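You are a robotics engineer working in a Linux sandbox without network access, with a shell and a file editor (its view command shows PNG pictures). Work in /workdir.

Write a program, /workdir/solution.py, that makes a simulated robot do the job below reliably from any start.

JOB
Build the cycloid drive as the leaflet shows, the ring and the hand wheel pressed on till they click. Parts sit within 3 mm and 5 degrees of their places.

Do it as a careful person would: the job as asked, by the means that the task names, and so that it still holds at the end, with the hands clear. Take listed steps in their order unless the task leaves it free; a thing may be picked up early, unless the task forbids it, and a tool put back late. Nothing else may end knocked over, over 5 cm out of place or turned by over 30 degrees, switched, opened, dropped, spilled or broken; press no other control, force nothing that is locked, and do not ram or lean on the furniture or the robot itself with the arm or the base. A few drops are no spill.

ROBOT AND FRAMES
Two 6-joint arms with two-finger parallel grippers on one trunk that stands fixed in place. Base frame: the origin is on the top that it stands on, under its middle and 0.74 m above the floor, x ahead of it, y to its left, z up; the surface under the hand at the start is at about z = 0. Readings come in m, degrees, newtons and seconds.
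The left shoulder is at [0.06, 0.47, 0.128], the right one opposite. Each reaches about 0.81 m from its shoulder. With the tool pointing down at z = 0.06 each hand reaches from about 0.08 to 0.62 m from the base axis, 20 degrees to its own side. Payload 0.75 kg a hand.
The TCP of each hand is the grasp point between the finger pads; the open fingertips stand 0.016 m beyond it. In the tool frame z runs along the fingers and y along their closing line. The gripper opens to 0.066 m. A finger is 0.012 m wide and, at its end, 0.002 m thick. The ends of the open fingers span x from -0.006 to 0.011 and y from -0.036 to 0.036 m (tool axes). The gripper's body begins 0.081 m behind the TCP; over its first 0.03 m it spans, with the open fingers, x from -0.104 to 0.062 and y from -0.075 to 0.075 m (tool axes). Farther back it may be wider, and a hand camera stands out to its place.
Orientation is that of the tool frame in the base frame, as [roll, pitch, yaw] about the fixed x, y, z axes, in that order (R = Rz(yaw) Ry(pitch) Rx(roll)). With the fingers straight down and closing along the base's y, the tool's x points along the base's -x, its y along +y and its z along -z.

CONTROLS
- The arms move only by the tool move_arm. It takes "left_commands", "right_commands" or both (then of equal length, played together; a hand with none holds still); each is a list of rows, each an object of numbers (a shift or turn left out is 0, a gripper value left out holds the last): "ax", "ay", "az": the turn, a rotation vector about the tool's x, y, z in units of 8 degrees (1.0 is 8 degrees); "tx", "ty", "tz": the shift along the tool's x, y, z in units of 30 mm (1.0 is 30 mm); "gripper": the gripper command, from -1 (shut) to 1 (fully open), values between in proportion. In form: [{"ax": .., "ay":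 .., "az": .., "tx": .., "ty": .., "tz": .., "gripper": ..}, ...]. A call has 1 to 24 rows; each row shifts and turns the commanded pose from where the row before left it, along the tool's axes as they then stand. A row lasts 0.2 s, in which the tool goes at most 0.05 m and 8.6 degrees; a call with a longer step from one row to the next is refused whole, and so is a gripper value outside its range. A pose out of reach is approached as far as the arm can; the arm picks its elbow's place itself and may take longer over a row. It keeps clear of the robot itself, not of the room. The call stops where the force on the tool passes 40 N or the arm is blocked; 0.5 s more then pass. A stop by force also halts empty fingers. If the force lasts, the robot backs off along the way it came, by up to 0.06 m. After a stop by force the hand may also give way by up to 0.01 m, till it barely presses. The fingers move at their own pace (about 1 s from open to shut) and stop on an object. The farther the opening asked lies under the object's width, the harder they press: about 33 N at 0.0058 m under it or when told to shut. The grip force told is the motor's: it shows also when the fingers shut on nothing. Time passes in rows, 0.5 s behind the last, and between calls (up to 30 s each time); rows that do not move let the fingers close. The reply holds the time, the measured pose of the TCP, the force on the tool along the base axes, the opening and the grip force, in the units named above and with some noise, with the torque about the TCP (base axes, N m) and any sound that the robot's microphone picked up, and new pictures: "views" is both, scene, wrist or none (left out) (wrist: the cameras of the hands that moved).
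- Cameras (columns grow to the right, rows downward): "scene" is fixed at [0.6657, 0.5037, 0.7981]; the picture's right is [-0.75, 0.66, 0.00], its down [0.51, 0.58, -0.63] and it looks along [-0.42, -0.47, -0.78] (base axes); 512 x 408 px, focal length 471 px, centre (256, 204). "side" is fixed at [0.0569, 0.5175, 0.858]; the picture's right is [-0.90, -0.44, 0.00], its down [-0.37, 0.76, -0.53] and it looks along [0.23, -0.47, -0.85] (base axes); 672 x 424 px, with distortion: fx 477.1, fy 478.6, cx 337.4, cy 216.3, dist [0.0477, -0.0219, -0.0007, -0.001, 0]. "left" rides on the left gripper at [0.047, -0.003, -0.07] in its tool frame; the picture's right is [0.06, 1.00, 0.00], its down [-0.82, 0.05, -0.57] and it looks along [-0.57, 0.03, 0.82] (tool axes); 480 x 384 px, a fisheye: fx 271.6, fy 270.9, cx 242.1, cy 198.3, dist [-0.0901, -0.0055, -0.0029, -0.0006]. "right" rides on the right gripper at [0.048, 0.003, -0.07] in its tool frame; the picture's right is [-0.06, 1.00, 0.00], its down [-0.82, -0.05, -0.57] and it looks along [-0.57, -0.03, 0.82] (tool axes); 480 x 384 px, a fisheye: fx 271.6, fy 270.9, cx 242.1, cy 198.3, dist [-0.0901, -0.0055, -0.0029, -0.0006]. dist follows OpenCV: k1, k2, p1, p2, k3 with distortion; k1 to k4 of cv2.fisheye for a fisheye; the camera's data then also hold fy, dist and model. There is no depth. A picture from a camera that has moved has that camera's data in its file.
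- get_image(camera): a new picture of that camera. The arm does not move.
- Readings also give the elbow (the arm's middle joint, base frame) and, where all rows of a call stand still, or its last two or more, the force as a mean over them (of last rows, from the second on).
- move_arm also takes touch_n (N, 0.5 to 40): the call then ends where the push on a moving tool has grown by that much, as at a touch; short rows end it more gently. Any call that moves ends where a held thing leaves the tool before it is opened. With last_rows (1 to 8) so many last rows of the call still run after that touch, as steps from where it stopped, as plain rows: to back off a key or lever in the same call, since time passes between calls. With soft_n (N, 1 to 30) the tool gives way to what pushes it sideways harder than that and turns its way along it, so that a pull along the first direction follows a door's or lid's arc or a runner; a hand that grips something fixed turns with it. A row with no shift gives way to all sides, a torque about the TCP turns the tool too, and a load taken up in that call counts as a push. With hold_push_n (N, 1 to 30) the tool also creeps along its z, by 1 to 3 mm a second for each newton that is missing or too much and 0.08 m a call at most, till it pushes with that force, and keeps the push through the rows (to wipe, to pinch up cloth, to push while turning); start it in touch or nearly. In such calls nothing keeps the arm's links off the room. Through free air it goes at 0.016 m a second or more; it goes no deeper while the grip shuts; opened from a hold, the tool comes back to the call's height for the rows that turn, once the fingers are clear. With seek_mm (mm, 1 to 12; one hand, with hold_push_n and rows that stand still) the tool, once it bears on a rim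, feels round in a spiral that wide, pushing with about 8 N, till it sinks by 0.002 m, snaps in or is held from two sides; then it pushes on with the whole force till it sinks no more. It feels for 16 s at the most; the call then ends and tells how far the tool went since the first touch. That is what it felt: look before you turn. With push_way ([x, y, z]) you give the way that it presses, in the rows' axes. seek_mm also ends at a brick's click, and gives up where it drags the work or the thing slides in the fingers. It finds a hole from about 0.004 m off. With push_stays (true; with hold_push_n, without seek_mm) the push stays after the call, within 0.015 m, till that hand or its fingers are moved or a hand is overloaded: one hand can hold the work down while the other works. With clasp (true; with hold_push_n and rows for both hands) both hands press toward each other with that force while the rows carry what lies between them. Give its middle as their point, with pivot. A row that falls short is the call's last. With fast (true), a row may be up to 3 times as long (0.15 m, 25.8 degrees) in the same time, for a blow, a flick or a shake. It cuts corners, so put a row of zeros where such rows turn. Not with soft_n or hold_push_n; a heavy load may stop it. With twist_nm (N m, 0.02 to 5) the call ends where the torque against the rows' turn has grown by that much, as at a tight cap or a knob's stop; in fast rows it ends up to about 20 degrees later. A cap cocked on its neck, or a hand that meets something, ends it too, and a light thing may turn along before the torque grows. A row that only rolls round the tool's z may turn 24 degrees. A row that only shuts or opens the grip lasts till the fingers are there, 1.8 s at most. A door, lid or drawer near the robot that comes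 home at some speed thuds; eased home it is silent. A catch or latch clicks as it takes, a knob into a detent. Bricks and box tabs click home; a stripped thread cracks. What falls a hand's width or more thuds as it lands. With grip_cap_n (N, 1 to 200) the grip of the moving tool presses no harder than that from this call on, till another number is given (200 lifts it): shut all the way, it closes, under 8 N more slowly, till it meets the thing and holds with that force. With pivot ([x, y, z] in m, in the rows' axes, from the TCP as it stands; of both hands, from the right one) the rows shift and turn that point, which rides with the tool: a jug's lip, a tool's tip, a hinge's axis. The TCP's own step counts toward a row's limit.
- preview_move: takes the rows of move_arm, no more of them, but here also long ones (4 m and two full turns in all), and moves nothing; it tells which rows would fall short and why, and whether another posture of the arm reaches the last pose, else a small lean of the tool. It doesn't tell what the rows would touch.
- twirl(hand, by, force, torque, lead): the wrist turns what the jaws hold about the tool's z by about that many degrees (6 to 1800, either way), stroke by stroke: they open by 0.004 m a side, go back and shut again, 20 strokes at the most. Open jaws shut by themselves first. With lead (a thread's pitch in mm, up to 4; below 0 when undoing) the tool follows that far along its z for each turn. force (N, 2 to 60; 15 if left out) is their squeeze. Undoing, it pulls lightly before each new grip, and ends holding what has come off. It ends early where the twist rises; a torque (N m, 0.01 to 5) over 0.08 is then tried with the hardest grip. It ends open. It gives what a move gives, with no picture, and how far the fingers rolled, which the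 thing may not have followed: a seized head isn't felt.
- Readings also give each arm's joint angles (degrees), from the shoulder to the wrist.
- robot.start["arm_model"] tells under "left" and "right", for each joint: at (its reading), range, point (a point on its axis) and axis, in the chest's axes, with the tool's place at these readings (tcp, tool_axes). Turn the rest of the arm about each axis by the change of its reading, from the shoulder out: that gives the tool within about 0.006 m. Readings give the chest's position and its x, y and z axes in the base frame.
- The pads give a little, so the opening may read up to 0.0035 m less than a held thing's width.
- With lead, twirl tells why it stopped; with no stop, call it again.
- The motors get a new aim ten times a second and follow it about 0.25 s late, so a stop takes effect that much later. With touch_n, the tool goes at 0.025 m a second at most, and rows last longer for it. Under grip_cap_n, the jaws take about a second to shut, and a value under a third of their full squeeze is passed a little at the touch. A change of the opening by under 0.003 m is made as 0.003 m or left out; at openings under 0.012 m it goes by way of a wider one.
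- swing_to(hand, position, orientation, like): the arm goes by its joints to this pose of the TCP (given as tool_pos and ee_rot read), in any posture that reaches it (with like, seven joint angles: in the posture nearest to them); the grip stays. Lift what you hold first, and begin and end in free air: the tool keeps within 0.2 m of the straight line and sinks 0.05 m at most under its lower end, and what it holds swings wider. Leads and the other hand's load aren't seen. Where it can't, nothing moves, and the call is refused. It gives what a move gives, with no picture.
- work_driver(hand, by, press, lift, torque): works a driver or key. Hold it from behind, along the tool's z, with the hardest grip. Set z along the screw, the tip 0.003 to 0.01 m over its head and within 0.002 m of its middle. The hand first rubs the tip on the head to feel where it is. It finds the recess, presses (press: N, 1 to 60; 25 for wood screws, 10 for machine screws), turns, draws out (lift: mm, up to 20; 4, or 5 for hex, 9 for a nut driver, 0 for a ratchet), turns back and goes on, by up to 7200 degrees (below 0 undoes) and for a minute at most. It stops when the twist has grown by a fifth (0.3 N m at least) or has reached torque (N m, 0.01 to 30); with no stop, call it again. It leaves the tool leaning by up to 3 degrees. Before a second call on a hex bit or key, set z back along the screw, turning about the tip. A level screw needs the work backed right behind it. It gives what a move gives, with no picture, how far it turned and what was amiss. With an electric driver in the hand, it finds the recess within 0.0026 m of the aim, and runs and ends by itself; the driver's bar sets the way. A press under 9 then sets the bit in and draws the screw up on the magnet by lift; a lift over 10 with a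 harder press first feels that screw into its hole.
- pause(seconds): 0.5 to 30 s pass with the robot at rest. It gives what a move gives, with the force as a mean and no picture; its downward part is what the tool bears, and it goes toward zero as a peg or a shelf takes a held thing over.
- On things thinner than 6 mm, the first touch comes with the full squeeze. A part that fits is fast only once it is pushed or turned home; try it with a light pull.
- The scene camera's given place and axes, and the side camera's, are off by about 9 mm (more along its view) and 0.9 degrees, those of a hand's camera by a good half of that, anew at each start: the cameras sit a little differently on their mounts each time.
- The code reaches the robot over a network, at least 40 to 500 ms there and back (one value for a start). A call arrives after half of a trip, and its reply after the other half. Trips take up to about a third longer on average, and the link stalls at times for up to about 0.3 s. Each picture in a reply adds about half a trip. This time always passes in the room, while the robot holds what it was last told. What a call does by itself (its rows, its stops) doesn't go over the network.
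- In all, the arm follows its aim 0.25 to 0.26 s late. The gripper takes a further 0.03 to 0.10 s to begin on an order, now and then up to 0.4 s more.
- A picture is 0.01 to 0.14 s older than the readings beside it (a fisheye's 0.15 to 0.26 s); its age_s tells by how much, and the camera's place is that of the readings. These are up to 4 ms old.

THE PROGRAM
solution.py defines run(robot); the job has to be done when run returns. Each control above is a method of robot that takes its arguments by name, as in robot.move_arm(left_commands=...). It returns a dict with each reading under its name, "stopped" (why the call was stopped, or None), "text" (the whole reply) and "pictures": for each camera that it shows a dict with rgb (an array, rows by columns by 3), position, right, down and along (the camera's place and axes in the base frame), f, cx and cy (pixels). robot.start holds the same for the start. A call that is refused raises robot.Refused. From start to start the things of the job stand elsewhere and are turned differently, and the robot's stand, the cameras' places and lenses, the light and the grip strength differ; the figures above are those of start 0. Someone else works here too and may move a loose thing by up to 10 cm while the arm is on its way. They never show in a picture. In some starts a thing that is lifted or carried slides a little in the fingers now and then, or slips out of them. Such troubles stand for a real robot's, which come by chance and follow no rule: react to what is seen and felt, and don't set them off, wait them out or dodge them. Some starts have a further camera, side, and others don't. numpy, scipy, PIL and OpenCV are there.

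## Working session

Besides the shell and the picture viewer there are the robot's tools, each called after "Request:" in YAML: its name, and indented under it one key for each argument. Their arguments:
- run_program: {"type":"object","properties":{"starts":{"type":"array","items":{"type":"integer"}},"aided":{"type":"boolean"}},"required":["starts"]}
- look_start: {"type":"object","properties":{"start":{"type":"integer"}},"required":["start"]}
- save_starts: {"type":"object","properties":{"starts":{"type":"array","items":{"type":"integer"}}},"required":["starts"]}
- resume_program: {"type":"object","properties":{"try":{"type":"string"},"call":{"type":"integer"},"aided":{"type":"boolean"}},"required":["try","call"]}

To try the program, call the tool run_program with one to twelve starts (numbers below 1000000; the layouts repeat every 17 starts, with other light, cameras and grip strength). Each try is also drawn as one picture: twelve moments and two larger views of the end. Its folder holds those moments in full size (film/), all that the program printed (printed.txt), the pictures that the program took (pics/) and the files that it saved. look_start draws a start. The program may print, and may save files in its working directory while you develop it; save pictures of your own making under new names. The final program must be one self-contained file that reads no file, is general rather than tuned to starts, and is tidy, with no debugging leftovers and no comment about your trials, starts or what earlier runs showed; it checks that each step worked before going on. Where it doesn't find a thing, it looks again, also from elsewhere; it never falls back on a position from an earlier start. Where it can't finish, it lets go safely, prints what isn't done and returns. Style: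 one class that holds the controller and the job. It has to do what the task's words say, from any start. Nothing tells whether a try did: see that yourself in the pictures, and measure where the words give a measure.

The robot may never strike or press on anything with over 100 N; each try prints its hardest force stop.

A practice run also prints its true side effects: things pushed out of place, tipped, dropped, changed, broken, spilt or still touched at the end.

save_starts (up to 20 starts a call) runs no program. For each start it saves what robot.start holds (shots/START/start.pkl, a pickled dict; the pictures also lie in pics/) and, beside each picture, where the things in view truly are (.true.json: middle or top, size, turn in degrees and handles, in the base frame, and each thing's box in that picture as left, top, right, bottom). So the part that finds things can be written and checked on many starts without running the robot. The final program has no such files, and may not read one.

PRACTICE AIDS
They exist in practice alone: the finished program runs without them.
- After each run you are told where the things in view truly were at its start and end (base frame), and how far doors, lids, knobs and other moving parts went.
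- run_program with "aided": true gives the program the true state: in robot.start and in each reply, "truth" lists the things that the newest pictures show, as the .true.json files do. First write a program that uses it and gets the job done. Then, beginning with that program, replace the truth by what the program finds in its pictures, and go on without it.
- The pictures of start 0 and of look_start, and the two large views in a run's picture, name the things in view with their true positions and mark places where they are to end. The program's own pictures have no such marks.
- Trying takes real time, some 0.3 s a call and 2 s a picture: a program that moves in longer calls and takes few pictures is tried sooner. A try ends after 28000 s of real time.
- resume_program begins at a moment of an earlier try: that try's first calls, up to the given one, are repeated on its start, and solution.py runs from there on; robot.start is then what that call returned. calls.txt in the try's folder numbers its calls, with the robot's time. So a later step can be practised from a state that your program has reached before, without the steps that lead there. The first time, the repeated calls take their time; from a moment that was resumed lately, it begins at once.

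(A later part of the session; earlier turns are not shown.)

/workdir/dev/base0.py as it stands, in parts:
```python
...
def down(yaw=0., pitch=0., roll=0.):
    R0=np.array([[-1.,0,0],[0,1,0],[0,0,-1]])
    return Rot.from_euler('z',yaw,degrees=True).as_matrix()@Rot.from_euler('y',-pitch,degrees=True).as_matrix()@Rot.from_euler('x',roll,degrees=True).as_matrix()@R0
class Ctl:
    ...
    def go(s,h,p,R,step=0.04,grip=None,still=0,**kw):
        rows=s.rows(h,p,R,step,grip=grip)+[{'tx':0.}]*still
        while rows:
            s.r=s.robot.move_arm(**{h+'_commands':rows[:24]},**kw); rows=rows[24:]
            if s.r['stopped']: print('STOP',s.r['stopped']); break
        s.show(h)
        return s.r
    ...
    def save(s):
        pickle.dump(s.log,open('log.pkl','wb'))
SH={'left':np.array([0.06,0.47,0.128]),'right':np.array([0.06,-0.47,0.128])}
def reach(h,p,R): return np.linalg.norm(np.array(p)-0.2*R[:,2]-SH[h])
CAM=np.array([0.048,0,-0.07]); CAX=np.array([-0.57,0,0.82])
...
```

View /workdir/dev/g.png

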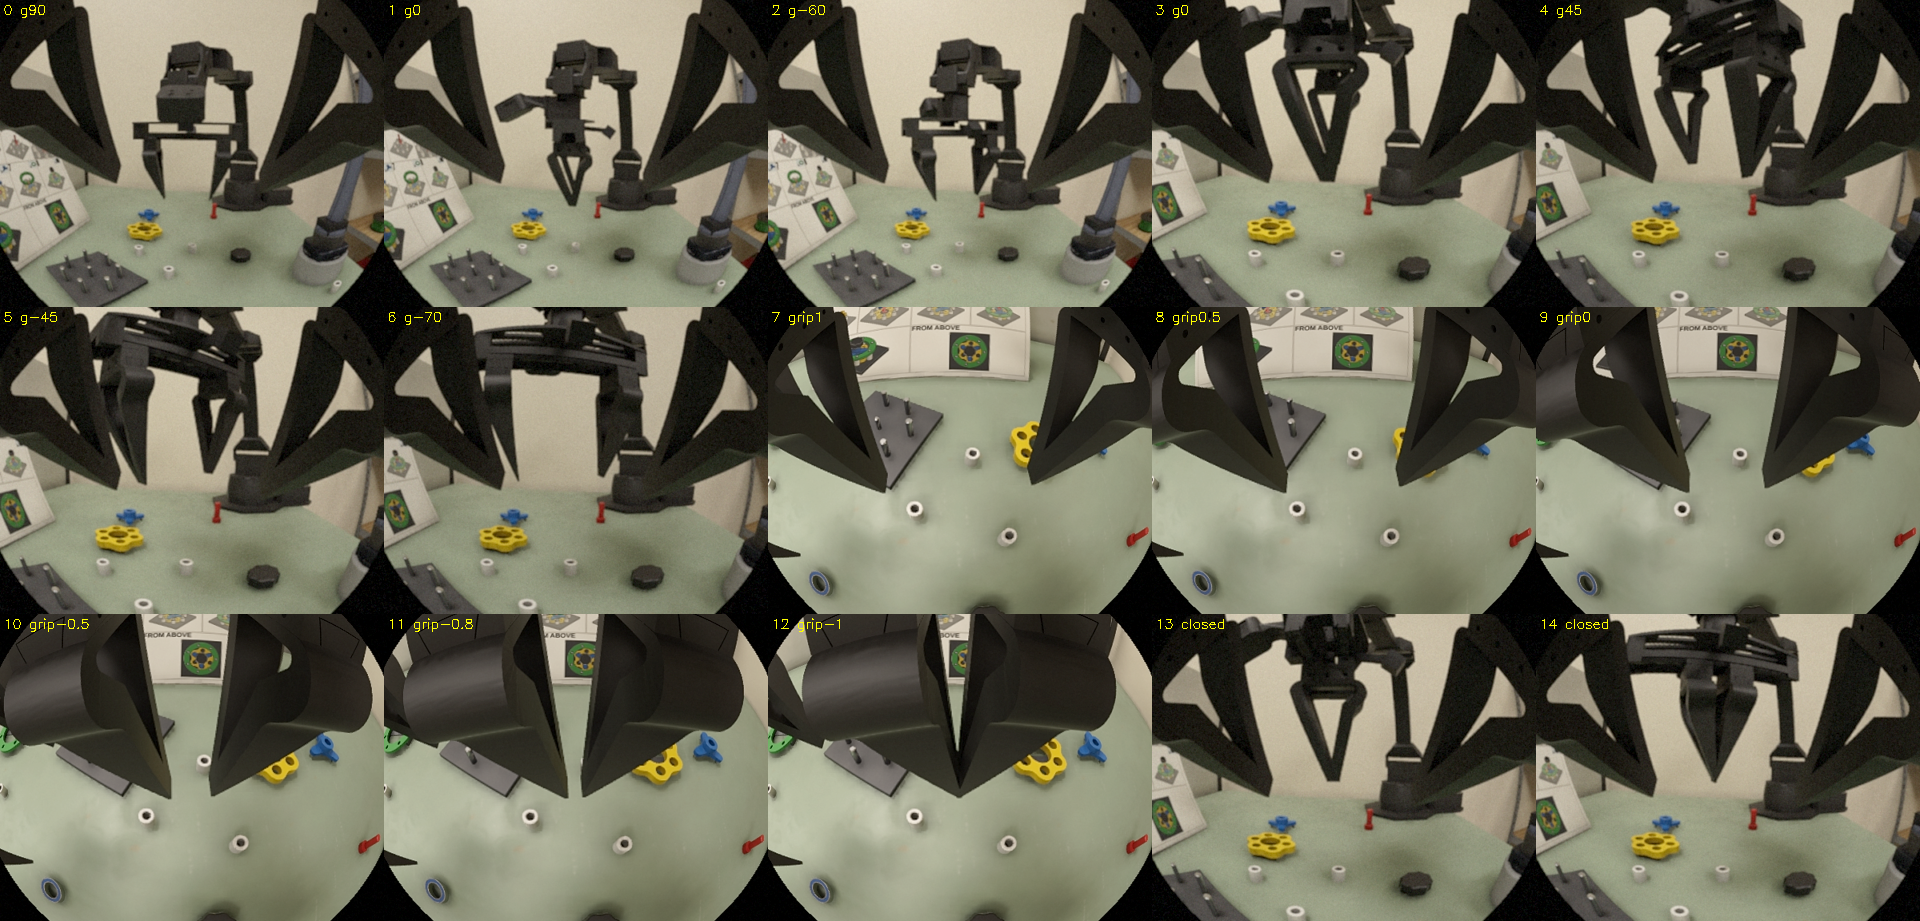

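```bash
cd /workdir; python3 - <<'E'
import pickle,cv2,numpy as np
L=pickle.load(open('runs/006_start3/log.pkl','rb'))
def crop(i,c,sc):
    t,cam,r=L[i][:3]
    im=r['pictures'][cam]['rgb'][c[1]:c[3],c[0]:c[2],::-1]
    im=cv2.rotate(cv2.resize(im,None,fx=sc,fy=sc,interpolation=cv2.INTER_CUBIC),cv2.ROTATE_180)
    return (255*(im/255.)**0.6).astype(np.uint8)
a=np.hstack([crop(i,(190,150,310,300),3.5) for i in (13,14)]+[crop(6,(270,150,390,300),3.5),crop(1,(180,110,360,335),3.5/1.5)])
b=np.hstack([crop(i,(160,130,320,250),3.5) for i in (10,11,12)])
cv2.imwrite('dev/g.png',np.vstack([a,b]))
D=pickle.load(open('runs/006_start3/data.pkl','rb'))
np.set_printoptions(precision=1,suppress=True,linewidth=200)
for P,R,r in D[:66:1]:
    print(((P-[0.25,-0.1,0.1])*1e3), (np.array(r['right_tool_pos'])-[0.25,-0.1,0.1])*1e3, r['right_ee_rot'], r['right_joint angles'], r['right_force'])
for P,R,r in D[-4:]:
    print(((P-[0.25,-0.1,0.1])*1e3), (np.array(r['right_tool_pos'])-[0.25,-0.1,0.1])*1e3, r['right_ee_rot'], r['right_joint angles'], r['right_force'])
E
```

```text
[0. 0. 2.] [ 0.8  0.  -4.5] [-179.7, -0.7, -119.9] [62.8, 15.6, 0.0, 95.0, -0.2, 70.2, 2.8] [1.5, 2.4, -0.5]
[0. 0. 4.] [ 0.6 -0.5 -3.7] [-179.7, -0.7, -119.9] [62.8, 15.5, 0.0, 95.0, -0.2, 70.3, 2.8] [1.1, 1.2, -1.6]
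[0. 0. 6.] [-0.2 -1.3 -2.9] [-179.7, -1.0, -119.9] [62.8, 15.4, 0.0, 95.0, -0.2, 70.7, 2.8] [0.5, 0.4, -1.5]
[0. 0. 8.] [-0.3 -2.2 -2.2] [-179.7, -1.2, -119.9] [62.8, 15.4, 0.0, 95.0, -0.2, 71.0, 2.8] [0.3, 0.2, -1.6]
[ 0.  0. 10.] [-0.8 -2.6 -0.5] [-179.7, -1.3, -119.9] [62.8, 15.1, 0.0, 94.9, -0.2, 71.3, 2.8] [0.8, 0.2, -1.5]
[ 0.  0. 12.] [-0.5 -2.3  1.3] [-179.7, -1.3, -119.9] [62.8, 15.1, 0.0, 94.6, -0.2, 71.6, 2.8] [-0.6, -1.0, -1.9]
[ 0.  0. 14.] [-0.8 -2.9  2.6] [-179.7, -1.3, -119.9] [62.8, 15.0, 0.0, 94.5, -0.2, 71.9, 2.8] [0.1, -0.1, -2.1]
[ 0.  0. 16.] [-0.2 -1.8  5.7] [-179.7, -1.3, -119.9] [62.8, 14.9, 0.0, 94.0, -0.2, 72.4, 2.8] [-0.3, -0.6, -1.8]
[ 0.  0. 14.] [-0.1 -1.8  6.4] [-179.7, -1.2, -119.9] [62.8, 14.9, 0.0, 93.9, -0.2, 72.5, 2.8] [0.2, 0.0, -1.5]
[ 0.  0. 12.] [ 0.2 -1.3  6.4] [-179.7, -1.0, -119.9] [62.9, 14.9, 0.0, 93.9, -0.2, 72.4, 2.8] [0.9, 1.6, -0.6]
[ 0.  0. 10.] [ 0.4 -0.2  5.9] [-179.8, -0.7, -119.9] [62.9, 14.9, 0.0, 94.0, -0.2, 71.8, 2.8] [2.3, 4.1, 0.2]
[0. 0. 8.] [0.7 0.3 5.8] [-179.8, -0.5, -119.9] [62.9, 14.8, 0.0, 94.1, -0.2, 71.6, 2.8] [1.4, 3.5, 1.0]
[0. 0. 6.] [ 0.3 -0.2  3.9] [-179.8, -0.4, -119.9] [62.8, 14.8, 0.0, 94.5, -0.2, 71.2, 2.8] [1.4, 1.9, 1.1]
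[0. 0. 4.] [ 0.4 -0.6  2.1] [-179.8, -0.3, -119.9] [62.8, 14.8, 0.0, 94.9, -0.2, 70.7, 2.8] [0.9, 3.7, 0.1]
[0. 0. 2.] [ 0.3 -0.2  1.5] [-179.8, -0.2, -119.9] [62.8, 14.8, 0.0, 95.0, -0.2, 70.4, 2.8] [1.2, 2.2, 1.7]
[0. 0. 0.] [0.7 0.5 1.4] [-179.8, 0.1, -119.9] [62.8, 14.8, 0.0, 95.0, -0.2, 70.1, 2.8] [0.8, 1.8, 0.2]
[ 0.  0. -2.] [1.  0.5 0.5] [-179.8, 0.3, -119.9] [62.8, 14.8, 0.0, 95.2, -0.2, 69.8, 2.8] [0.5, 1.3, 1.1]
[ 0.  0. -4.] [ 0.5  0.7 -0.6] [-179.8, 0.4, -119.9] [62.8, 14.8, 0.0, 95.4, -0.2, 69.5, 2.8] [1.1, 1.4, 0.9]
[ 0.  0. -6.] [ 0.8  0.5 -1.4] [-179.8, 0.4, -119.9] [62.8, 14.8, 0.0, 95.6, -0.2, 69.2, 2.8] [0.8, 2.1, 1.1]
[ 0.  0. -8.] [ 0.9  0.9 -2.3] [-179.8, 0.6, -119.9] [62.8, 14.8, 0.0, 95.8, -0.2, 68.8, 2.8] [0.5, 1.1, 1.1]
[  0.   0. -10.] [ 1.3  1.4 -3.4] [-179.9, 0.9, -119.9] [62.8, 14.8, 0.0, 96.0, -0.2, 68.4, 2.8] [0.7, 0.2, 1.7]
[  0.   0. -12.] [ 0.8  0.8 -4.9] [-179.9, 0.8, -119.9] [62.8, 14.8, 0.0, 96.3, -0.2, 68.1, 2.8] [0.3, 1.0, 1.1]
[  0.   0. -14.] [ 1.   1.3 -5.3] [-179.9, 1.0, -119.9] [62.8, 14.8, 0.0, 96.4, -0.2, 67.8, 2.8] [0.9, 0.5, 1.4]
[  0.   0. -16.] [ 0.9  0.9 -7.9] [-179.9, 1.0, -119.9] [62.8, 14.9, 0.0, 96.7, -0.2, 67.4, 2.8] [0.3, 1.1, 1.9]
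[  0.   0. -14.] [ 0.9  0.8 -8.2] [-179.9, 1.0, -119.9] [62.8, 14.9, 0.0, 96.7, -0.2, 67.4, 2.8] [-0.4, -1.3, 0.3]
[  0.   0. -12.] [ 0.6  0.4 -8.2] [-179.9, 0.8, -119.9] [62.8, 15.0, 0.0, 96.7, -0.2, 67.5, 2.8] [-1.0, -1.4, 0.0]
[  0.   0. -10.] [ 0.1 -0.6 -8.1] [-179.8, 0.5, -119.9] [62.8, 15.0, 0.0, 96.7, -0.2, 67.9, 2.8] [-0.3, -2.3, 0.0]
[ 0.  0. -8.] [-0.1 -1.6 -7.9] [-179.8, 0.2, -119.9] [62.9, 15.0, 0.0, 96.7, -0.2, 68.2, 2.8] [-0.8, -1.9, -0.8]
[ 0.  0. -6.] [-0.6 -1.9 -7.2] [-179.8, 0.0, -119.9] [62.9, 15.0, 0.0, 96.5, -0.2, 68.6, 2.8] [-1.3, -2.0, -0.7]
[ 0.  0. -4.] [-0.9 -2.4 -6.8] [-179.8, -0.2, -119.9] [62.9, 15.0, 0.0, 96.4, -0.2, 68.9, 2.8] [-0.5, -2.7, -1.5]
[ 0.  0. -2.] [-1.  -2.7 -5.5] [-179.8, -0.4, -119.9] [62.9, 14.9, 0.0, 96.2, -0.2, 69.3, 2.8] [-0.4, -1.3, -2.0]
[0. 0. 0.] [-1.4 -3.  -5.2] [-179.8, -0.6, -119.9] [62.9, 14.9, 0.0, 96.1, -0.2, 69.6, 2.8] [-0.6, -2.4, -0.8]
[2. 0. 0.] [ 0.3 -1.3 -2.6] [-179.8, -0.2, -119.9] [62.8, 14.9, 0.0, 95.6, -0.2, 69.7, 2.7] [-1.4, -2.4, -1.4]
[4. 0. 0.] [ 2.5 -1.2 -0.9] [-179.8, 0.0, -119.9] [62.5, 14.9, 0.0, 95.3, -0.2, 69.8, 2.4] [-2.1, -1.9, -2.0]
[6. 0. 0.] [ 4.1 -1.5 -0.4] [-179.8, 0.1, -119.9] [62.3, 14.9, 0.0, 95.2, -0.2, 69.9, 2.2] [-1.1, -2.0, -1.3]
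[8. 0. 0.] [ 6.2 -1.2  1. ] [-179.8, 0.2, -119.9] [62.1, 14.9, 0.0, 95.0, -0.2, 69.9, 2.0] [-0.7, -2.2, -0.8]
[10.  0.  0.] [ 7.8 -1.9  1.4] [-179.8, 0.3, -119.9] [61.8, 14.9, 0.0, 94.9, -0.2, 69.9, 1.8] [-1.8, -2.8, -0.6]
[12.  0.  0.] [ 9.7 -2.2  2.3] [-179.9, 0.4, -119.9] [61.6, 14.9, 0.0, 94.7, -0.2, 70.0, 1.5] [-1.7, -3.1, -0.9]
[14.  0.  0.] [12.3 -1.7  3.4] [-179.9, 0.6, -119.9] [61.3, 15.0, 0.0, 94.3, -0.2, 70.1, 1.2] [-1.3, -2.7, -1.1]
[16.  0.  0.] [13.6 -1.1  2.7] [-179.9, 0.6, -119.9] [61.2, 15.2, 0.0, 94.1, -0.2, 70.1, 1.1] [-1.0, -2.8, -0.2]
[14.  0.  0.] [13.8 -1.   2.9] [-179.9, 0.6, -119.9] [61.1, 15.3, 0.0, 94.0, -0.2, 70.2, 1.1] [-0.3, -1.3, -0.1]
[12.  0.  0.] [13.3 -0.4  2.8] [-179.9, 0.6, -119.9] [61.3, 15.3, 0.0, 94.0, -0.2, 70.2, 1.2] [-0.3, -1.1, -0.4]
[10.  0.  0.] [11.8  0.2  3. ] [-179.9, 0.6, -119.9] [61.5, 15.3, 0.0, 94.0, -0.2, 70.2, 1.4] [-0.1, 0.5, -0.1]
[8. 0. 0.] [10.5  1.1  2.9] [-179.9, 0.6, -119.9] [61.7, 15.3, 0.0, 94.0, -0.2, 70.2, 1.6] [0.7, 2.1, 1.1]
[6. 0. 0.] [8.  1.  1.4] [-179.9, 0.3, -119.9] [62.0, 15.3, 0.0, 94.2, -0.2, 70.2, 1.8] [1.4, 1.4, 0.5]
[4. 0. 0.] [6.8 0.6 1.1] [-179.9, 0.2, -119.9] [62.1, 15.3, 0.0, 94.4, -0.2, 70.2, 2.0] [1.6, 1.4, 0.8]
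[2. 0. 0.] [ 4.1  0.6 -0.3] [-179.8, 0.0, -119.8] [62.4, 15.3, 0.0, 94.6, -0.2, 70.2, 2.3] [1.1, 2.1, 0.8]
[0. 0. 0.] [ 1.4 -0.2 -2.4] [-179.8, -0.4, -119.9] [62.7, 15.3, 0.0, 95.1, -0.2, 70.0, 2.6] [1.6, 2.9, 1.0]
[-2.  0.  0.] [ 0.5 -0.4 -2.9] [-179.8, -0.5, -119.9] [62.8, 15.3, 0.0, 95.2, -0.2, 70.0, 2.7] [1.9, 2.7, 0.5]
[-4.  0.  0.] [-2.  -0.9 -4.1] [-179.8, -0.7, -119.9] [63.1, 15.3, 0.0, 95.5, -0.2, 70.0, 3.0] [1.6, 3.2, -0.8]
[-6.  0.  0.] [-3.4 -0.7 -5.2] [-179.8, -0.8, -119.9] [63.3, 15.3, 0.0, 95.7, -0.2, 70.0, 3.2] [2.5, 3.2, 0.7]
[-8.  0.  0.] [-5.7 -1.1 -6.5] [-179.8, -0.9, -119.9] [63.5, 15.2, 0.0, 96.0, -0.2, 69.7, 3.4] [1.7, 4.9, 0.1]
[-10.   0.   0.] [-7.7 -0.9 -5.9] [-179.8, -0.9, -119.9] [63.8, 15.0, 0.0, 96.2, -0.2, 69.7, 3.7] [2.0, 4.9, -0.3]
[-12.   0.   0.] [-9.2 -0.2 -5.8] [-179.8, -0.9, -119.9] [64.0, 15.0, 0.0, 96.2, -0.2, 69.7, 3.9] [2.4, 3.2, 0.1]
[-14.   0.   0.] [-11.5  -0.2  -6. ] [-179.8, -0.9, -119.9] [64.3, 14.8, 0.0, 96.5, -0.2, 69.6, 4.2] [1.5, 3.8, 0.4]
[-16.   0.   0.] [-13.5  -0.2  -5. ] [-179.8, -0.8, -119.9] [64.6, 14.6, 0.0, 96.6, -0.2, 69.6, 4.5] [1.7, 3.7, -0.2]
[-14.   0.   0.] [-13.6  -0.4  -5. ] [-179.8, -0.8, -119.9] [64.6, 14.5, 0.0, 96.7, -0.2, 69.6, 4.5] [2.0, 3.6, -0.1]
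[-12.   0.   0.] [-12.4  -0.8  -4.7] [-179.8, -0.8, -119.9] [64.4, 14.5, 0.0, 96.7, -0.2, 69.6, 4.3] [-0.3, 0.8, -1.5]
[-10.   0.   0.] [-11.   -1.2  -4.6] [-179.8, -0.7, -119.9] [64.2, 14.5, 0.0, 96.7, -0.2, 69.6, 4.1] [0.0, -0.3, -1.3]
[-8.  0.  0.] [-9.2 -2.1 -4.3] [-179.8, -0.7, -119.9] [63.9, 14.5, 0.0, 96.7, -0.2, 69.6, 3.8] [-1.2, -1.6, -0.3]
[-6.  0.  0.] [-7.7 -2.1 -3.5] [-179.8, -0.5, -119.9] [63.7, 14.5, 0.0, 96.6, -0.2, 69.6, 3.7] [-1.6, -1.2, -1.3]
[-4.  0.  0.] [-6.3 -1.7 -2.4] [-179.8, -0.4, -119.9] [63.6, 14.4, 0.0, 96.3, -0.2, 69.7, 3.5] [-1.9, -2.2, -1.5]
[-2.  0.  0.] [-4.2 -1.2 -1.1] [-179.8, -0.1, -119.9] [63.3, 14.4, 0.0, 96.1, -0.2, 69.7, 3.3] [-1.2, -1.9, -0.8]
[0. 0. 0.] [-1.9 -1.7 -0.1] [-179.8, 0.0, -120.0] [63.0, 14.4, 0.0, 95.9, -0.2, 69.7, 3.0] [-1.1, -1.8, -1.4]
[0. 2. 0.] [-0.7  0.3  2.2] [-179.9, 0.4, -120.0] [63.0, 14.4, 0.0, 95.4, -0.2, 69.8, 3.0] [-1.3, -2.1, -1.3]
[0. 4. 0.] [0.1 1.9 3.9] [-179.9, 0.7, -120.0] [63.0, 14.5, 0.0, 94.9, -0.2, 69.9, 3.0] [-2.4, -2.9, -1.0]
[0. 0. 0.] [ 0.8 -2.5  4.3] [-179.9, 0.6, -119.9] [62.6, 13.9, 0.0, 95.8, -0.1, 69.8, 2.5] [-1.4, -2.9, -0.4]
[0. 0. 0.] [ 0.7 -1.8  4.8] [-179.9, 0.7, -119.8] [62.7, 13.9, 0.0, 95.7, -0.1, 69.8, 2.5] [-0.4, -2.0, -1.2]
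[0. 0. 0.] [ 0.8 -1.3  5.1] [-179.9, 0.7, -119.8] [62.7, 13.9, 0.0, 95.6, -0.1, 69.8, 2.5] [-0.8, -1.9, 1.1]
[0. 0. 0.] [ 1.  -0.9  5.1] [-179.9, 0.7, -119.8] [62.7, 14.0, 0.0, 95.5, -0.1, 69.9, 2.5] [-1.2, -2.2, -0.6]
```

View /workdir/dev/g.png

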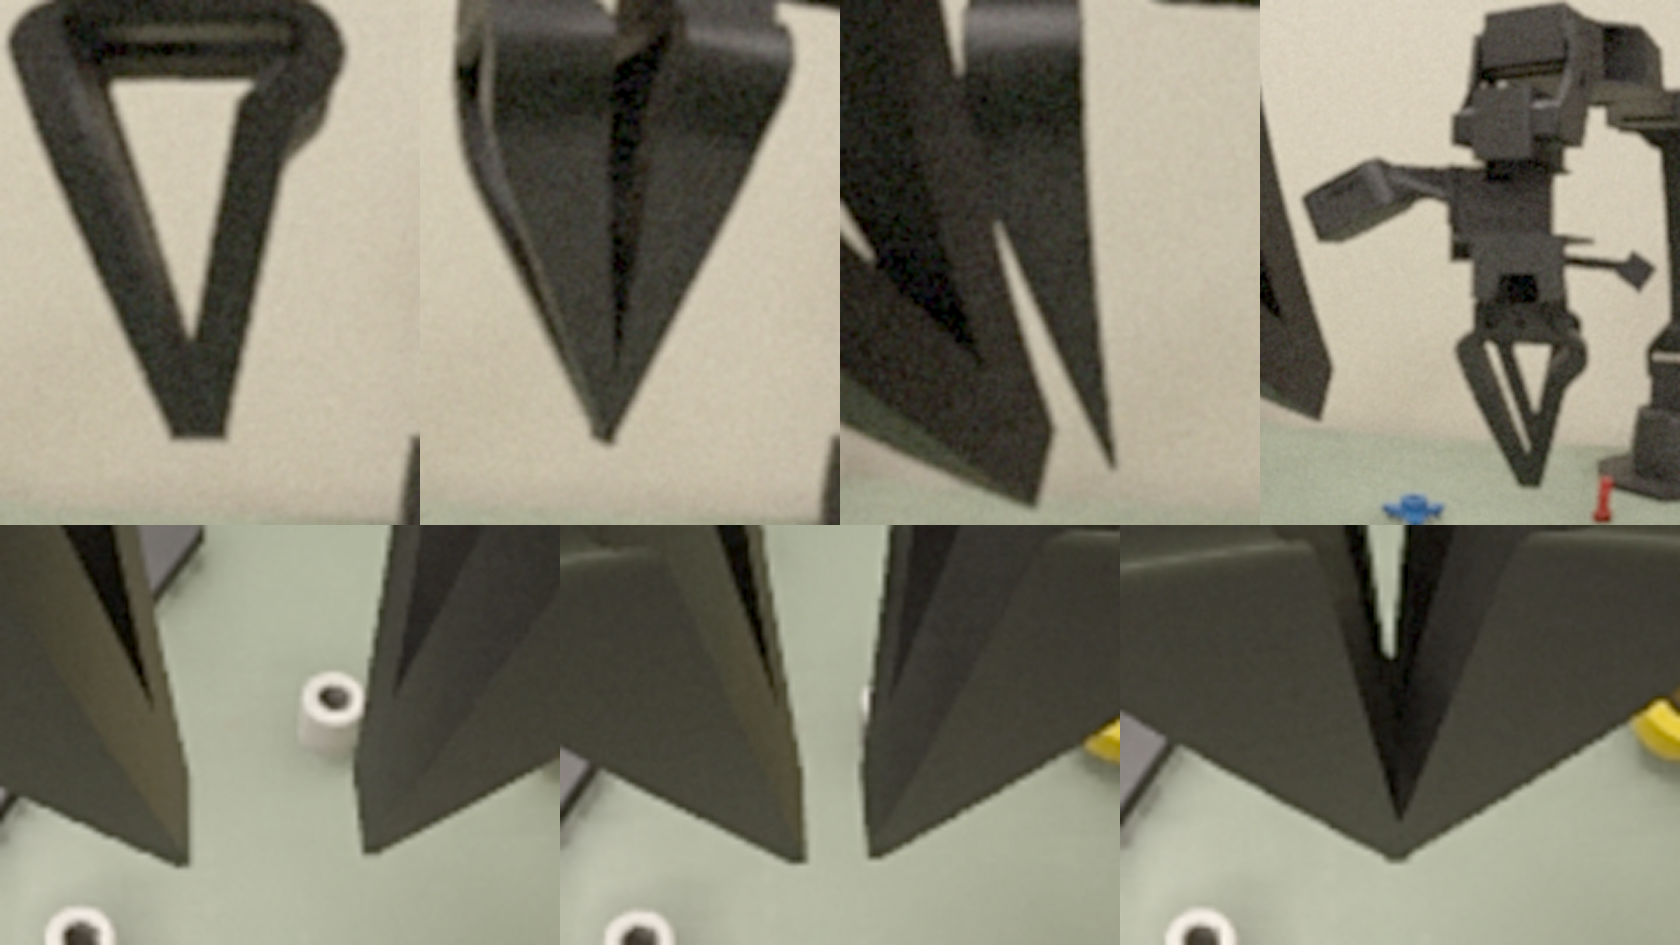

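```bash
cd /workdir; cat dev/base0.py > solution.py; cat >> solution.py <<'E'
def run(robot):
    c=Ctl(robot); t0=time.time()
    T={t['name']:np.array(t['centre']) for t in robot.start['truth']}
    B=T['drive base']; rng=np.random.default_rng(1)
    c.go('left',[0.25,0.35,0.25],down(-30))
    def shot(h,tag):
        r=c.r; c.log.append((tag,h,r,c.cmd[h]))
    for h in('right','left'):
        az=np.degrees(np.arctan2(*(B-SH[h])[1::-1]))
        n=0
        while n<30:
            d=rng.uniform(0.14,0.2) if n<14 else rng.uniform(0.2,0.36)
            yaw=az+rng.uniform(-80,80); pitch=rng.uniform(-25,25); roll=rng.uniform(-12,12)
            R=down(yaw,pitch,roll); p=B-R@CAX*d-R@CAM+R[:,0]*(-0.025)
            p[:2]+=rng.uniform(-0.02,0.02,2)
            if reach(h,p,R)>0.585 or p[2]<0.075 or p[0]>B[0]+0.03 or np.hypot(p[0],p[1])<0.19 or reach(h,p,R)<0.25: continue
            c.go(h,p,R,still=2,views='wrist'); shot(h,'rand'); n+=1
        R=down(az,10); p=B-R@CAX*0.16-R@CAM+R[:,0]*(-0.03); p[2]=max(p[2],0.085)
        c.go(h,p,R,still=2,views='wrist'); shot(h,'seq')
        rad=np.array([np.cos(np.radians(az)),np.sin(np.radians(az)),0]); tan=np.array([-rad[1],rad[0],0])
        for ax in (tan,rad,np.array([0,0,1.])):
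            for s in (1,1,-1,-1,-1,-1,1,1):
                p=p+ax*0.006*s; c.go(h,p,R,still=2,views='wrist'); shot(h,'seq')
        for s in (1,1,-1,-1,-1,-1,1,1):
            R=Rot.from_euler('z',3*s,degrees=True).as_matrix()@R; c.go(h,p,R,still=2,views='wrist'); shot(h,'seq')
        c.go(h,[0.22,0.35*(1 if h=='left' else -1),0.25],down(30*(-1 if h=='left' else 1)))
    c.save(); print('real',time.time()-t0,t0)
E
```

```text
(no output)
```

Request:
run_program:
  starts: [0,13]
  aided: true

```text
start 0: the program ran to its end; ended at 234 s after 129 calls; force stops 0; side effects: none; picture: runs/007_start0/film.png
truly, at the start (base frame, m): drive base middle [0.311, -0.031, 0.018], turned -90.0 degrees; roller middle [0.201, 0.416, 0.009], turned -153.0 degrees; roller middle [0.407, -0.006, 0.009], turned -19.0 degrees; roller middle [0.372, 0.067, 0.009], turned 159.0 degrees; roller middle [0.167, 0.177, 0.009], turned 124.0 degrees; roller middle [0.516, 0.262, 0.009], turned 80.0 degrees; roller middle [0.3, 0.369, 0.009], turned 10.0 degrees; roller middle [0.266, 0.173, 0.009], turned 79.0 degrees; eccentric cam middle [0.195, -0.019, 0.021], turned -109.0 degrees; cam bearing middle [0.435, -0.204, 0.005], turned 92.0 degrees; lobed disc middle [0.307, -0.164, 0.014], turned -91.0 degrees; output flange middle [0.289, -0.262, 0.014], turned -60.0 degrees; pin ring middle [0.391, 0.237, 0.012], turned -89.0 degrees; hand wheel middle [0.169, -0.104, 0.009], turned -59.0 degrees; disc rest middle [0.307, -0.164, 0.005], turned -91.0 degrees; ring rest middle [0.391, 0.237, 0.005], turned -89.0 degrees
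truly, at the end (base frame, m): drive base middle [0.311, -0.031, 0.018], turned -90.0 degrees; roller middle [0.201, 0.416, 0.009], turned -153.0 degrees; roller middle [0.407, -0.006, 0.009], turned -19.0 degrees; roller middle [0.372, 0.067, 0.009], turned 159.0 degrees; roller middle [0.167, 0.177, 0.009], turned 124.0 degrees; roller middle [0.516, 0.262, 0.009], turned 80.0 degrees; roller middle [0.3, 0.369, 0.009], turned 10.0 degrees; roller middle [0.266, 0.173, 0.009], turned 79.0 degrees; eccentric cam middle [0.195, -0.019, 0.021], turned -109.0 degrees; cam bearing middle [0.435, -0.204, 0.005], turned 92.0 degrees; lobed disc middle [0.307, -0.164, 0.014], turned -91.0 degrees; output flange middle [0.289, -0.262, 0.014], turned -60.0 degrees; pin ring middle [0.391, 0.237, 0.012], turned -89.0 degrees; hand wheel middle [0.169, -0.104, 0.009], turned -59.0 degrees; ring rest middle [0.391, 0.237, 0.005], turned -89.0 degrees; disc rest middle [0.307, -0.164, 0.005], turned -91.0 degrees
t t 211.0 cmd [ 0.3004 -0.0099  0.085 ] err mm [-0.4169  2.476  -1.5   ] rot err [ 0.49 -0.75 -0.06] F [-1.7, 4.4, -1.0] gap 0.066 0.2
left t 212.2 cmd [ 0.3004 -0.0099  0.091 ] err mm [-0.6169  2.976  -5.3   ] rot err [ 0.84 -0.57 -0.06] F [-1.0, 3.1, -1.2] gap 0.066 0.0
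left t 213.4 cmd [ 0.3004 -0.0099  0.097 ] err mm [-0.3169  2.776  -7.3   ] rot err [ 0.93 -0.53 -0.06] F [-1.7, 3.5, -0.5] gap 0.066 0.0
left t 214.6 cmd [ 0.3004 -0.0099  0.091 ] err mm [-0.0169  1.476  -0.7   ] rot err [ 0.66 -0.66 -0.06] F [-1.5, 2.7, 0.4] gap 0.066 0.2
left t 215.8 cmd [ 0.3004 -0.0099  0.085 ] err mm [ 1.2831 -0.924   4.6   ] rot err [-0.05 -1.02 -0.05] F [0.0, -1.5, 2.1] gap 0.066 0.1
left t 217.2 cmd [ 0.3004 -0.0099  0.079 ] err mm [ 1.4831 -1.124   4.4   ] rot err [-0.05 -1.02 -0.05] F [0.3, -1.0, 1.3] gap 0.066 0.0
left t 218.4 cmd [ 0.3004 -0.0099  0.073 ] err mm [ 0.8831 -0.524   3.4   ] rot err [-0.05 -1.02 -0.05] F [-0.7, -0.2, 1.3] gap 0.066 0.1
left t 219.7 cmd [ 0.3004 -0.0099  0.079 ] err mm [ 0.2831  1.376  -3.1   ] rot err [ 0.57 -0.7  -0.06] F [-1.4, 3.0, -0.2] gap 0.066 0.1
left t 220.9 cmd [ 0.3004 -0.0099  0.085 ] err mm [-0.5169  2.876  -7.9   ] rot err [ 1.02 -0.48 -0.06] F [-1.2, 3.2, -0.6] gap 0.066 0.0
left t 222.1 cmd [ 0.3004 -0.0099  0.085 ] err mm [ 0.4831  3.476  -7.5   ] rot err [ 1.13 -0.38  0.04] F [-1.9, 2.9, 0.0] gap 0.066 0.0
left t 223.3 cmd [ 0.3004 -0.0099  0.085 ] err mm [ 0.6831  3.276  -6.3   ] rot err [ 1.01 -0.29 -0.08] F [-0.8, 3.1, -0.6] gap 0.066 0.0
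left t 224.5 cmd [ 0.3004 -0.0099  0.085 ] err mm [ 0.0831  2.776  -5.9   ] rot err [ 1.1  -0.51  0.26] F [-1.3, 2.8, -0.6] gap 0.066 0.0
left t 225.8 cmd [ 0.3004 -0.0099  0.085 ] err mm [-0.8169  2.176  -5.7   ] rot err [ 1.02 -0.48 -0.06] F [-0.5, 0.1, 0.0] gap 0.066 0.0
left t 227.0 cmd [ 0.3004 -0.0099  0.085 ] err mm [-0.2169  1.176  -4.8   ] rot err [ 0.98 -0.75  0.07] F [-1.7, 2.4, -1.3] gap 0.066 0.0
left t 228.2 cmd [ 0.3004 -0.0099  0.085 ] err mm [-0.0169  1.176  -3.9   ] rot err [ 0.87 -0.62 -0.06] F [-0.7, -0.1, -0.2] gap 0.066 0.1
left t 229.4 cmd [ 0.3004 -0.0099  0.085 ] err mm [ 0.5831  1.276  -3.6   ] rot err [ 0.81 -0.61  0.04] F [-0.6, 1.2, -0.1] gap 0.066 0.0
left t 230.6 cmd [ 0.3004 -0.0099  0.085 ] err mm [ 1.3831  1.376  -3.9   ] rot err [ 0.8  -0.48  0.02] F [-0.4, 0.3, 0.1] gap 0.066 0.1
left t 233.6 cmd [0.22 0.35 0.25] err mm [-0.3 -1.8 -0.9] rot err [ 0.11 -0.41 -0.1 ] F [2.3, -1.8, 0.6] gap 0.066 0.0
real 211.60251665115356 1798128671.9329574

start 13: the program ran to its end; ended at 255 s after 129 calls; force stops 0; side effects: none; picture: runs/007_start13/film.png
truly, at the start (base frame, m): drive base middle [0.323, 0.016, 0.018], turned -95.0 degrees; roller middle [0.127, -0.108, 0.009], turned 23.0 degrees; roller middle [0.01, 0.227, 0.009], turned -40.0 degrees; roller middle [0.154, 0.114, 0.009], turned 90.0 degrees; roller middle [0.149, 0.201, 0.009], turned 134.0 degrees; roller middle [0.227, 0.016, 0.009], turned -155.0 degrees; roller middle [0.102, 0.224, 0.009], turned 52.0 degrees; roller middle [0.193, 0.226, 0.009], turned -147.0 degrees; eccentric cam middle [0.153, -0.289, 0.021], turned -66.0 degrees; cam bearing middle [0.129, -0.234, 0.005], turned -129.0 degrees; lobed disc middle [0.229,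 -0.259, 0.014], turned -83.0 degrees; output flange middle [0.333, -0.251, 0.014], turned -75.0 degrees; pin ring middle [0.331, 0.173, 0.012], turned -94.0 degrees; hand wheel middle [0.309, -0.14, 0.009], turned 21.0 degrees; leaflet middle [0.535, -0.046, 0.133], turned -89.0 degrees; ring rest middle [0.331, 0.173, 0.005], turned -94.0 degrees
truly, at the end (base frame, m): drive base middle [0.323, 0.016, 0.018], turned -95.0 degrees; roller middle [0.127, -0.108, 0.009], turned 23.0 degrees; roller middle [0.01, 0.227, 0.009], turned -40.0 degrees; roller middle [0.154, 0.114, 0.009], turned 90.0 degrees; roller middle [0.149, 0.201, 0.009], turned 134.0 degrees; roller middle [0.227, 0.016, 0.009], turned -155.0 degrees; roller middle [0.102, 0.224, 0.009], turned 52.0 degrees; roller middle [0.193, 0.226, 0.009], turned -147.0 degrees; eccentric cam middle [0.153, -0.289, 0.021], turned -66.0 degrees; cam bearing middle [0.129, -0.234, 0.005], turned -129.0 degrees; lobed disc middle [0.229, -0.259, 0.014], turned -83.0 degrees; output flange middle [0.333, -0.251, 0.014], turned -75.0 degrees; pin ring middle [0.331, 0.173, 0.012], turned -94.0 degrees; hand wheel middle [0.309, -0.14, 0.009], turned 21.0 degrees; disc rest middle [0.229, -0.259, 0.005], turned -83.0 degrees; ring rest middle [0.331, 0.173, 0.005], turned -94.0 degrees
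rot err [ 1.16 -0.01  0.12] F [-1.0, 1.0, -2.3] gap 0.066 0.0
left t 231.0 cmd [0.3112 0.0364 0.085 ] err mm [-1.0568  2.5559  0.2   ] rot err [ 0.12 -0.61  0.12] F [-1.6, 3.3, -1.0] gap 0.066 0.1
left t 232.3 cmd [0.3112 0.0364 0.091 ] err mm [-1.1568  3.0559 -3.6   ] rot err [ 0.56 -0.36  0.12] F [-2.3, 1.9, -1.0] gap 0.066 0.0
left t 233.6 cmd [0.3112 0.0364 0.097 ] err mm [-1.0568  3.3559 -7.1   ] rot err [ 0.87 -0.3   0.13] F [-1.3, 2.7, -0.9] gap 0.066 0.0
left t 234.9 cmd [0.3112 0.0364 0.091 ] err mm [-0.4568  2.3559 -0.5   ] rot err [ 0.56 -0.36  0.12] F [-0.3, 1.0, 0.8] gap 0.066 0.1
left t 236.3 cmd [0.3112 0.0364 0.085 ] err mm [0.4432 1.1559 3.5   ] rot err [-0.05 -0.71  0.12] F [0.4, -1.7, 0.4] gap 0.066 0.1
left t 237.6 cmd [0.3112 0.0364 0.079 ] err mm [ 0.7432 -0.0441  6.4   ] rot err [-0.31 -0.86  0.12] F [0.6, -0.5, 0.4] gap 0.066 0.1
left t 238.9 cmd [0.3112 0.0364 0.073 ] err mm [0.7432 0.0559 5.9   ] rot err [-0.22 -0.81  0.12] F [-0.2, -1.0, 2.0] gap 0.066 0.0
left t 240.2 cmd [0.3112 0.0364 0.079 ] err mm [-0.1568  1.6559 -0.8   ] rot err [ 0.21 -0.56  0.12] F [-0.8, 1.1, -0.4] gap 0.066 0.0
left t 241.6 cmd [0.3112 0.0364 0.085 ] err mm [-0.7568  2.8559 -4.8   ] rot err [ 0.73 -0.26  0.12] F [-1.6, 3.7, -1.1] gap 0.066 0.0
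left t 242.9 cmd [0.3112 0.0364 0.085 ] err mm [-0.3568  3.5559 -4.7   ] rot err [ 0.77 -0.09 -0.1 ] F [-1.1, 2.1, -1.1] gap 0.066 0.1
left t 244.2 cmd [0.3112 0.0364 0.085 ] err mm [ 0.9432  2.7559 -4.5   ] rot err [ 0.39 -0.2  -0.11] F [0.7, -1.6, 0.4] gap 0.066 0.1
left t 245.5 cmd [0.3112 0.0364 0.085 ] err mm [-0.5568  2.3559 -4.4   ] rot err [ 0.57 -0.33  0.12] F [0.1, -0.1, 0.2] gap 0.066 0.0
left t 246.8 cmd [0.3112 0.0364 0.085 ] err mm [-0.9568  1.7559 -4.4   ] rot err [ 0.69 -0.4   0.04] F [-0.3, -0.5, 0.0] gap 0.066 0.1
left t 248.1 cmd [0.3112 0.0364 0.085 ] err mm [-1.1568  1.7559 -4.4   ] rot err [ 0.72 -0.52  0.15] F [0.0, 0.1, 0.1] gap 0.066 0.1
left t 249.4 cmd [0.3112 0.0364 0.085 ] err mm [-1.2568  1.6559 -4.4   ] rot err [ 0.73 -0.65  0.27] F [0.5, 0.7, -0.4] gap 0.066 0.1
left t 250.8 cmd [0.3112 0.0364 0.085 ] err mm [-0.7568  1.8559 -4.3   ] rot err [ 0.58 -0.26 -0.4 ] F [0.1, 0.5, 0.8] gap 0.066 0.0
left t 252.2 cmd [0.3112 0.0364 0.085 ] err mm [ 0.6432  2.5559 -4.4   ] rot err [ 0.46 -0.19 -0.32] F [0.5, 0.2, 1.5] gap 0.066 0.1
left t 254.9 cmd [0.22 0.35 0.25] err mm [-1.9 -1.  -1. ] rot err [-0.03 -0.45 -0.1 ] F [1.8, -0.5, 0.9] gap 0.066 0.1
real 214.36514496803284 1798128672.202641
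```

```bash
cd /workdir; ls runs; tail -qn1 runs/00[78]*/printed.txt; grep -h STOP runs/00[78]*/printed.txt
```

```text
002_start1
003_start3
004_start1
005_start1
006_start3
007_start0
007_start13
real 211.60251665115356 1798128671.9329574
real 214.36514496803284 1798128672.202641
```

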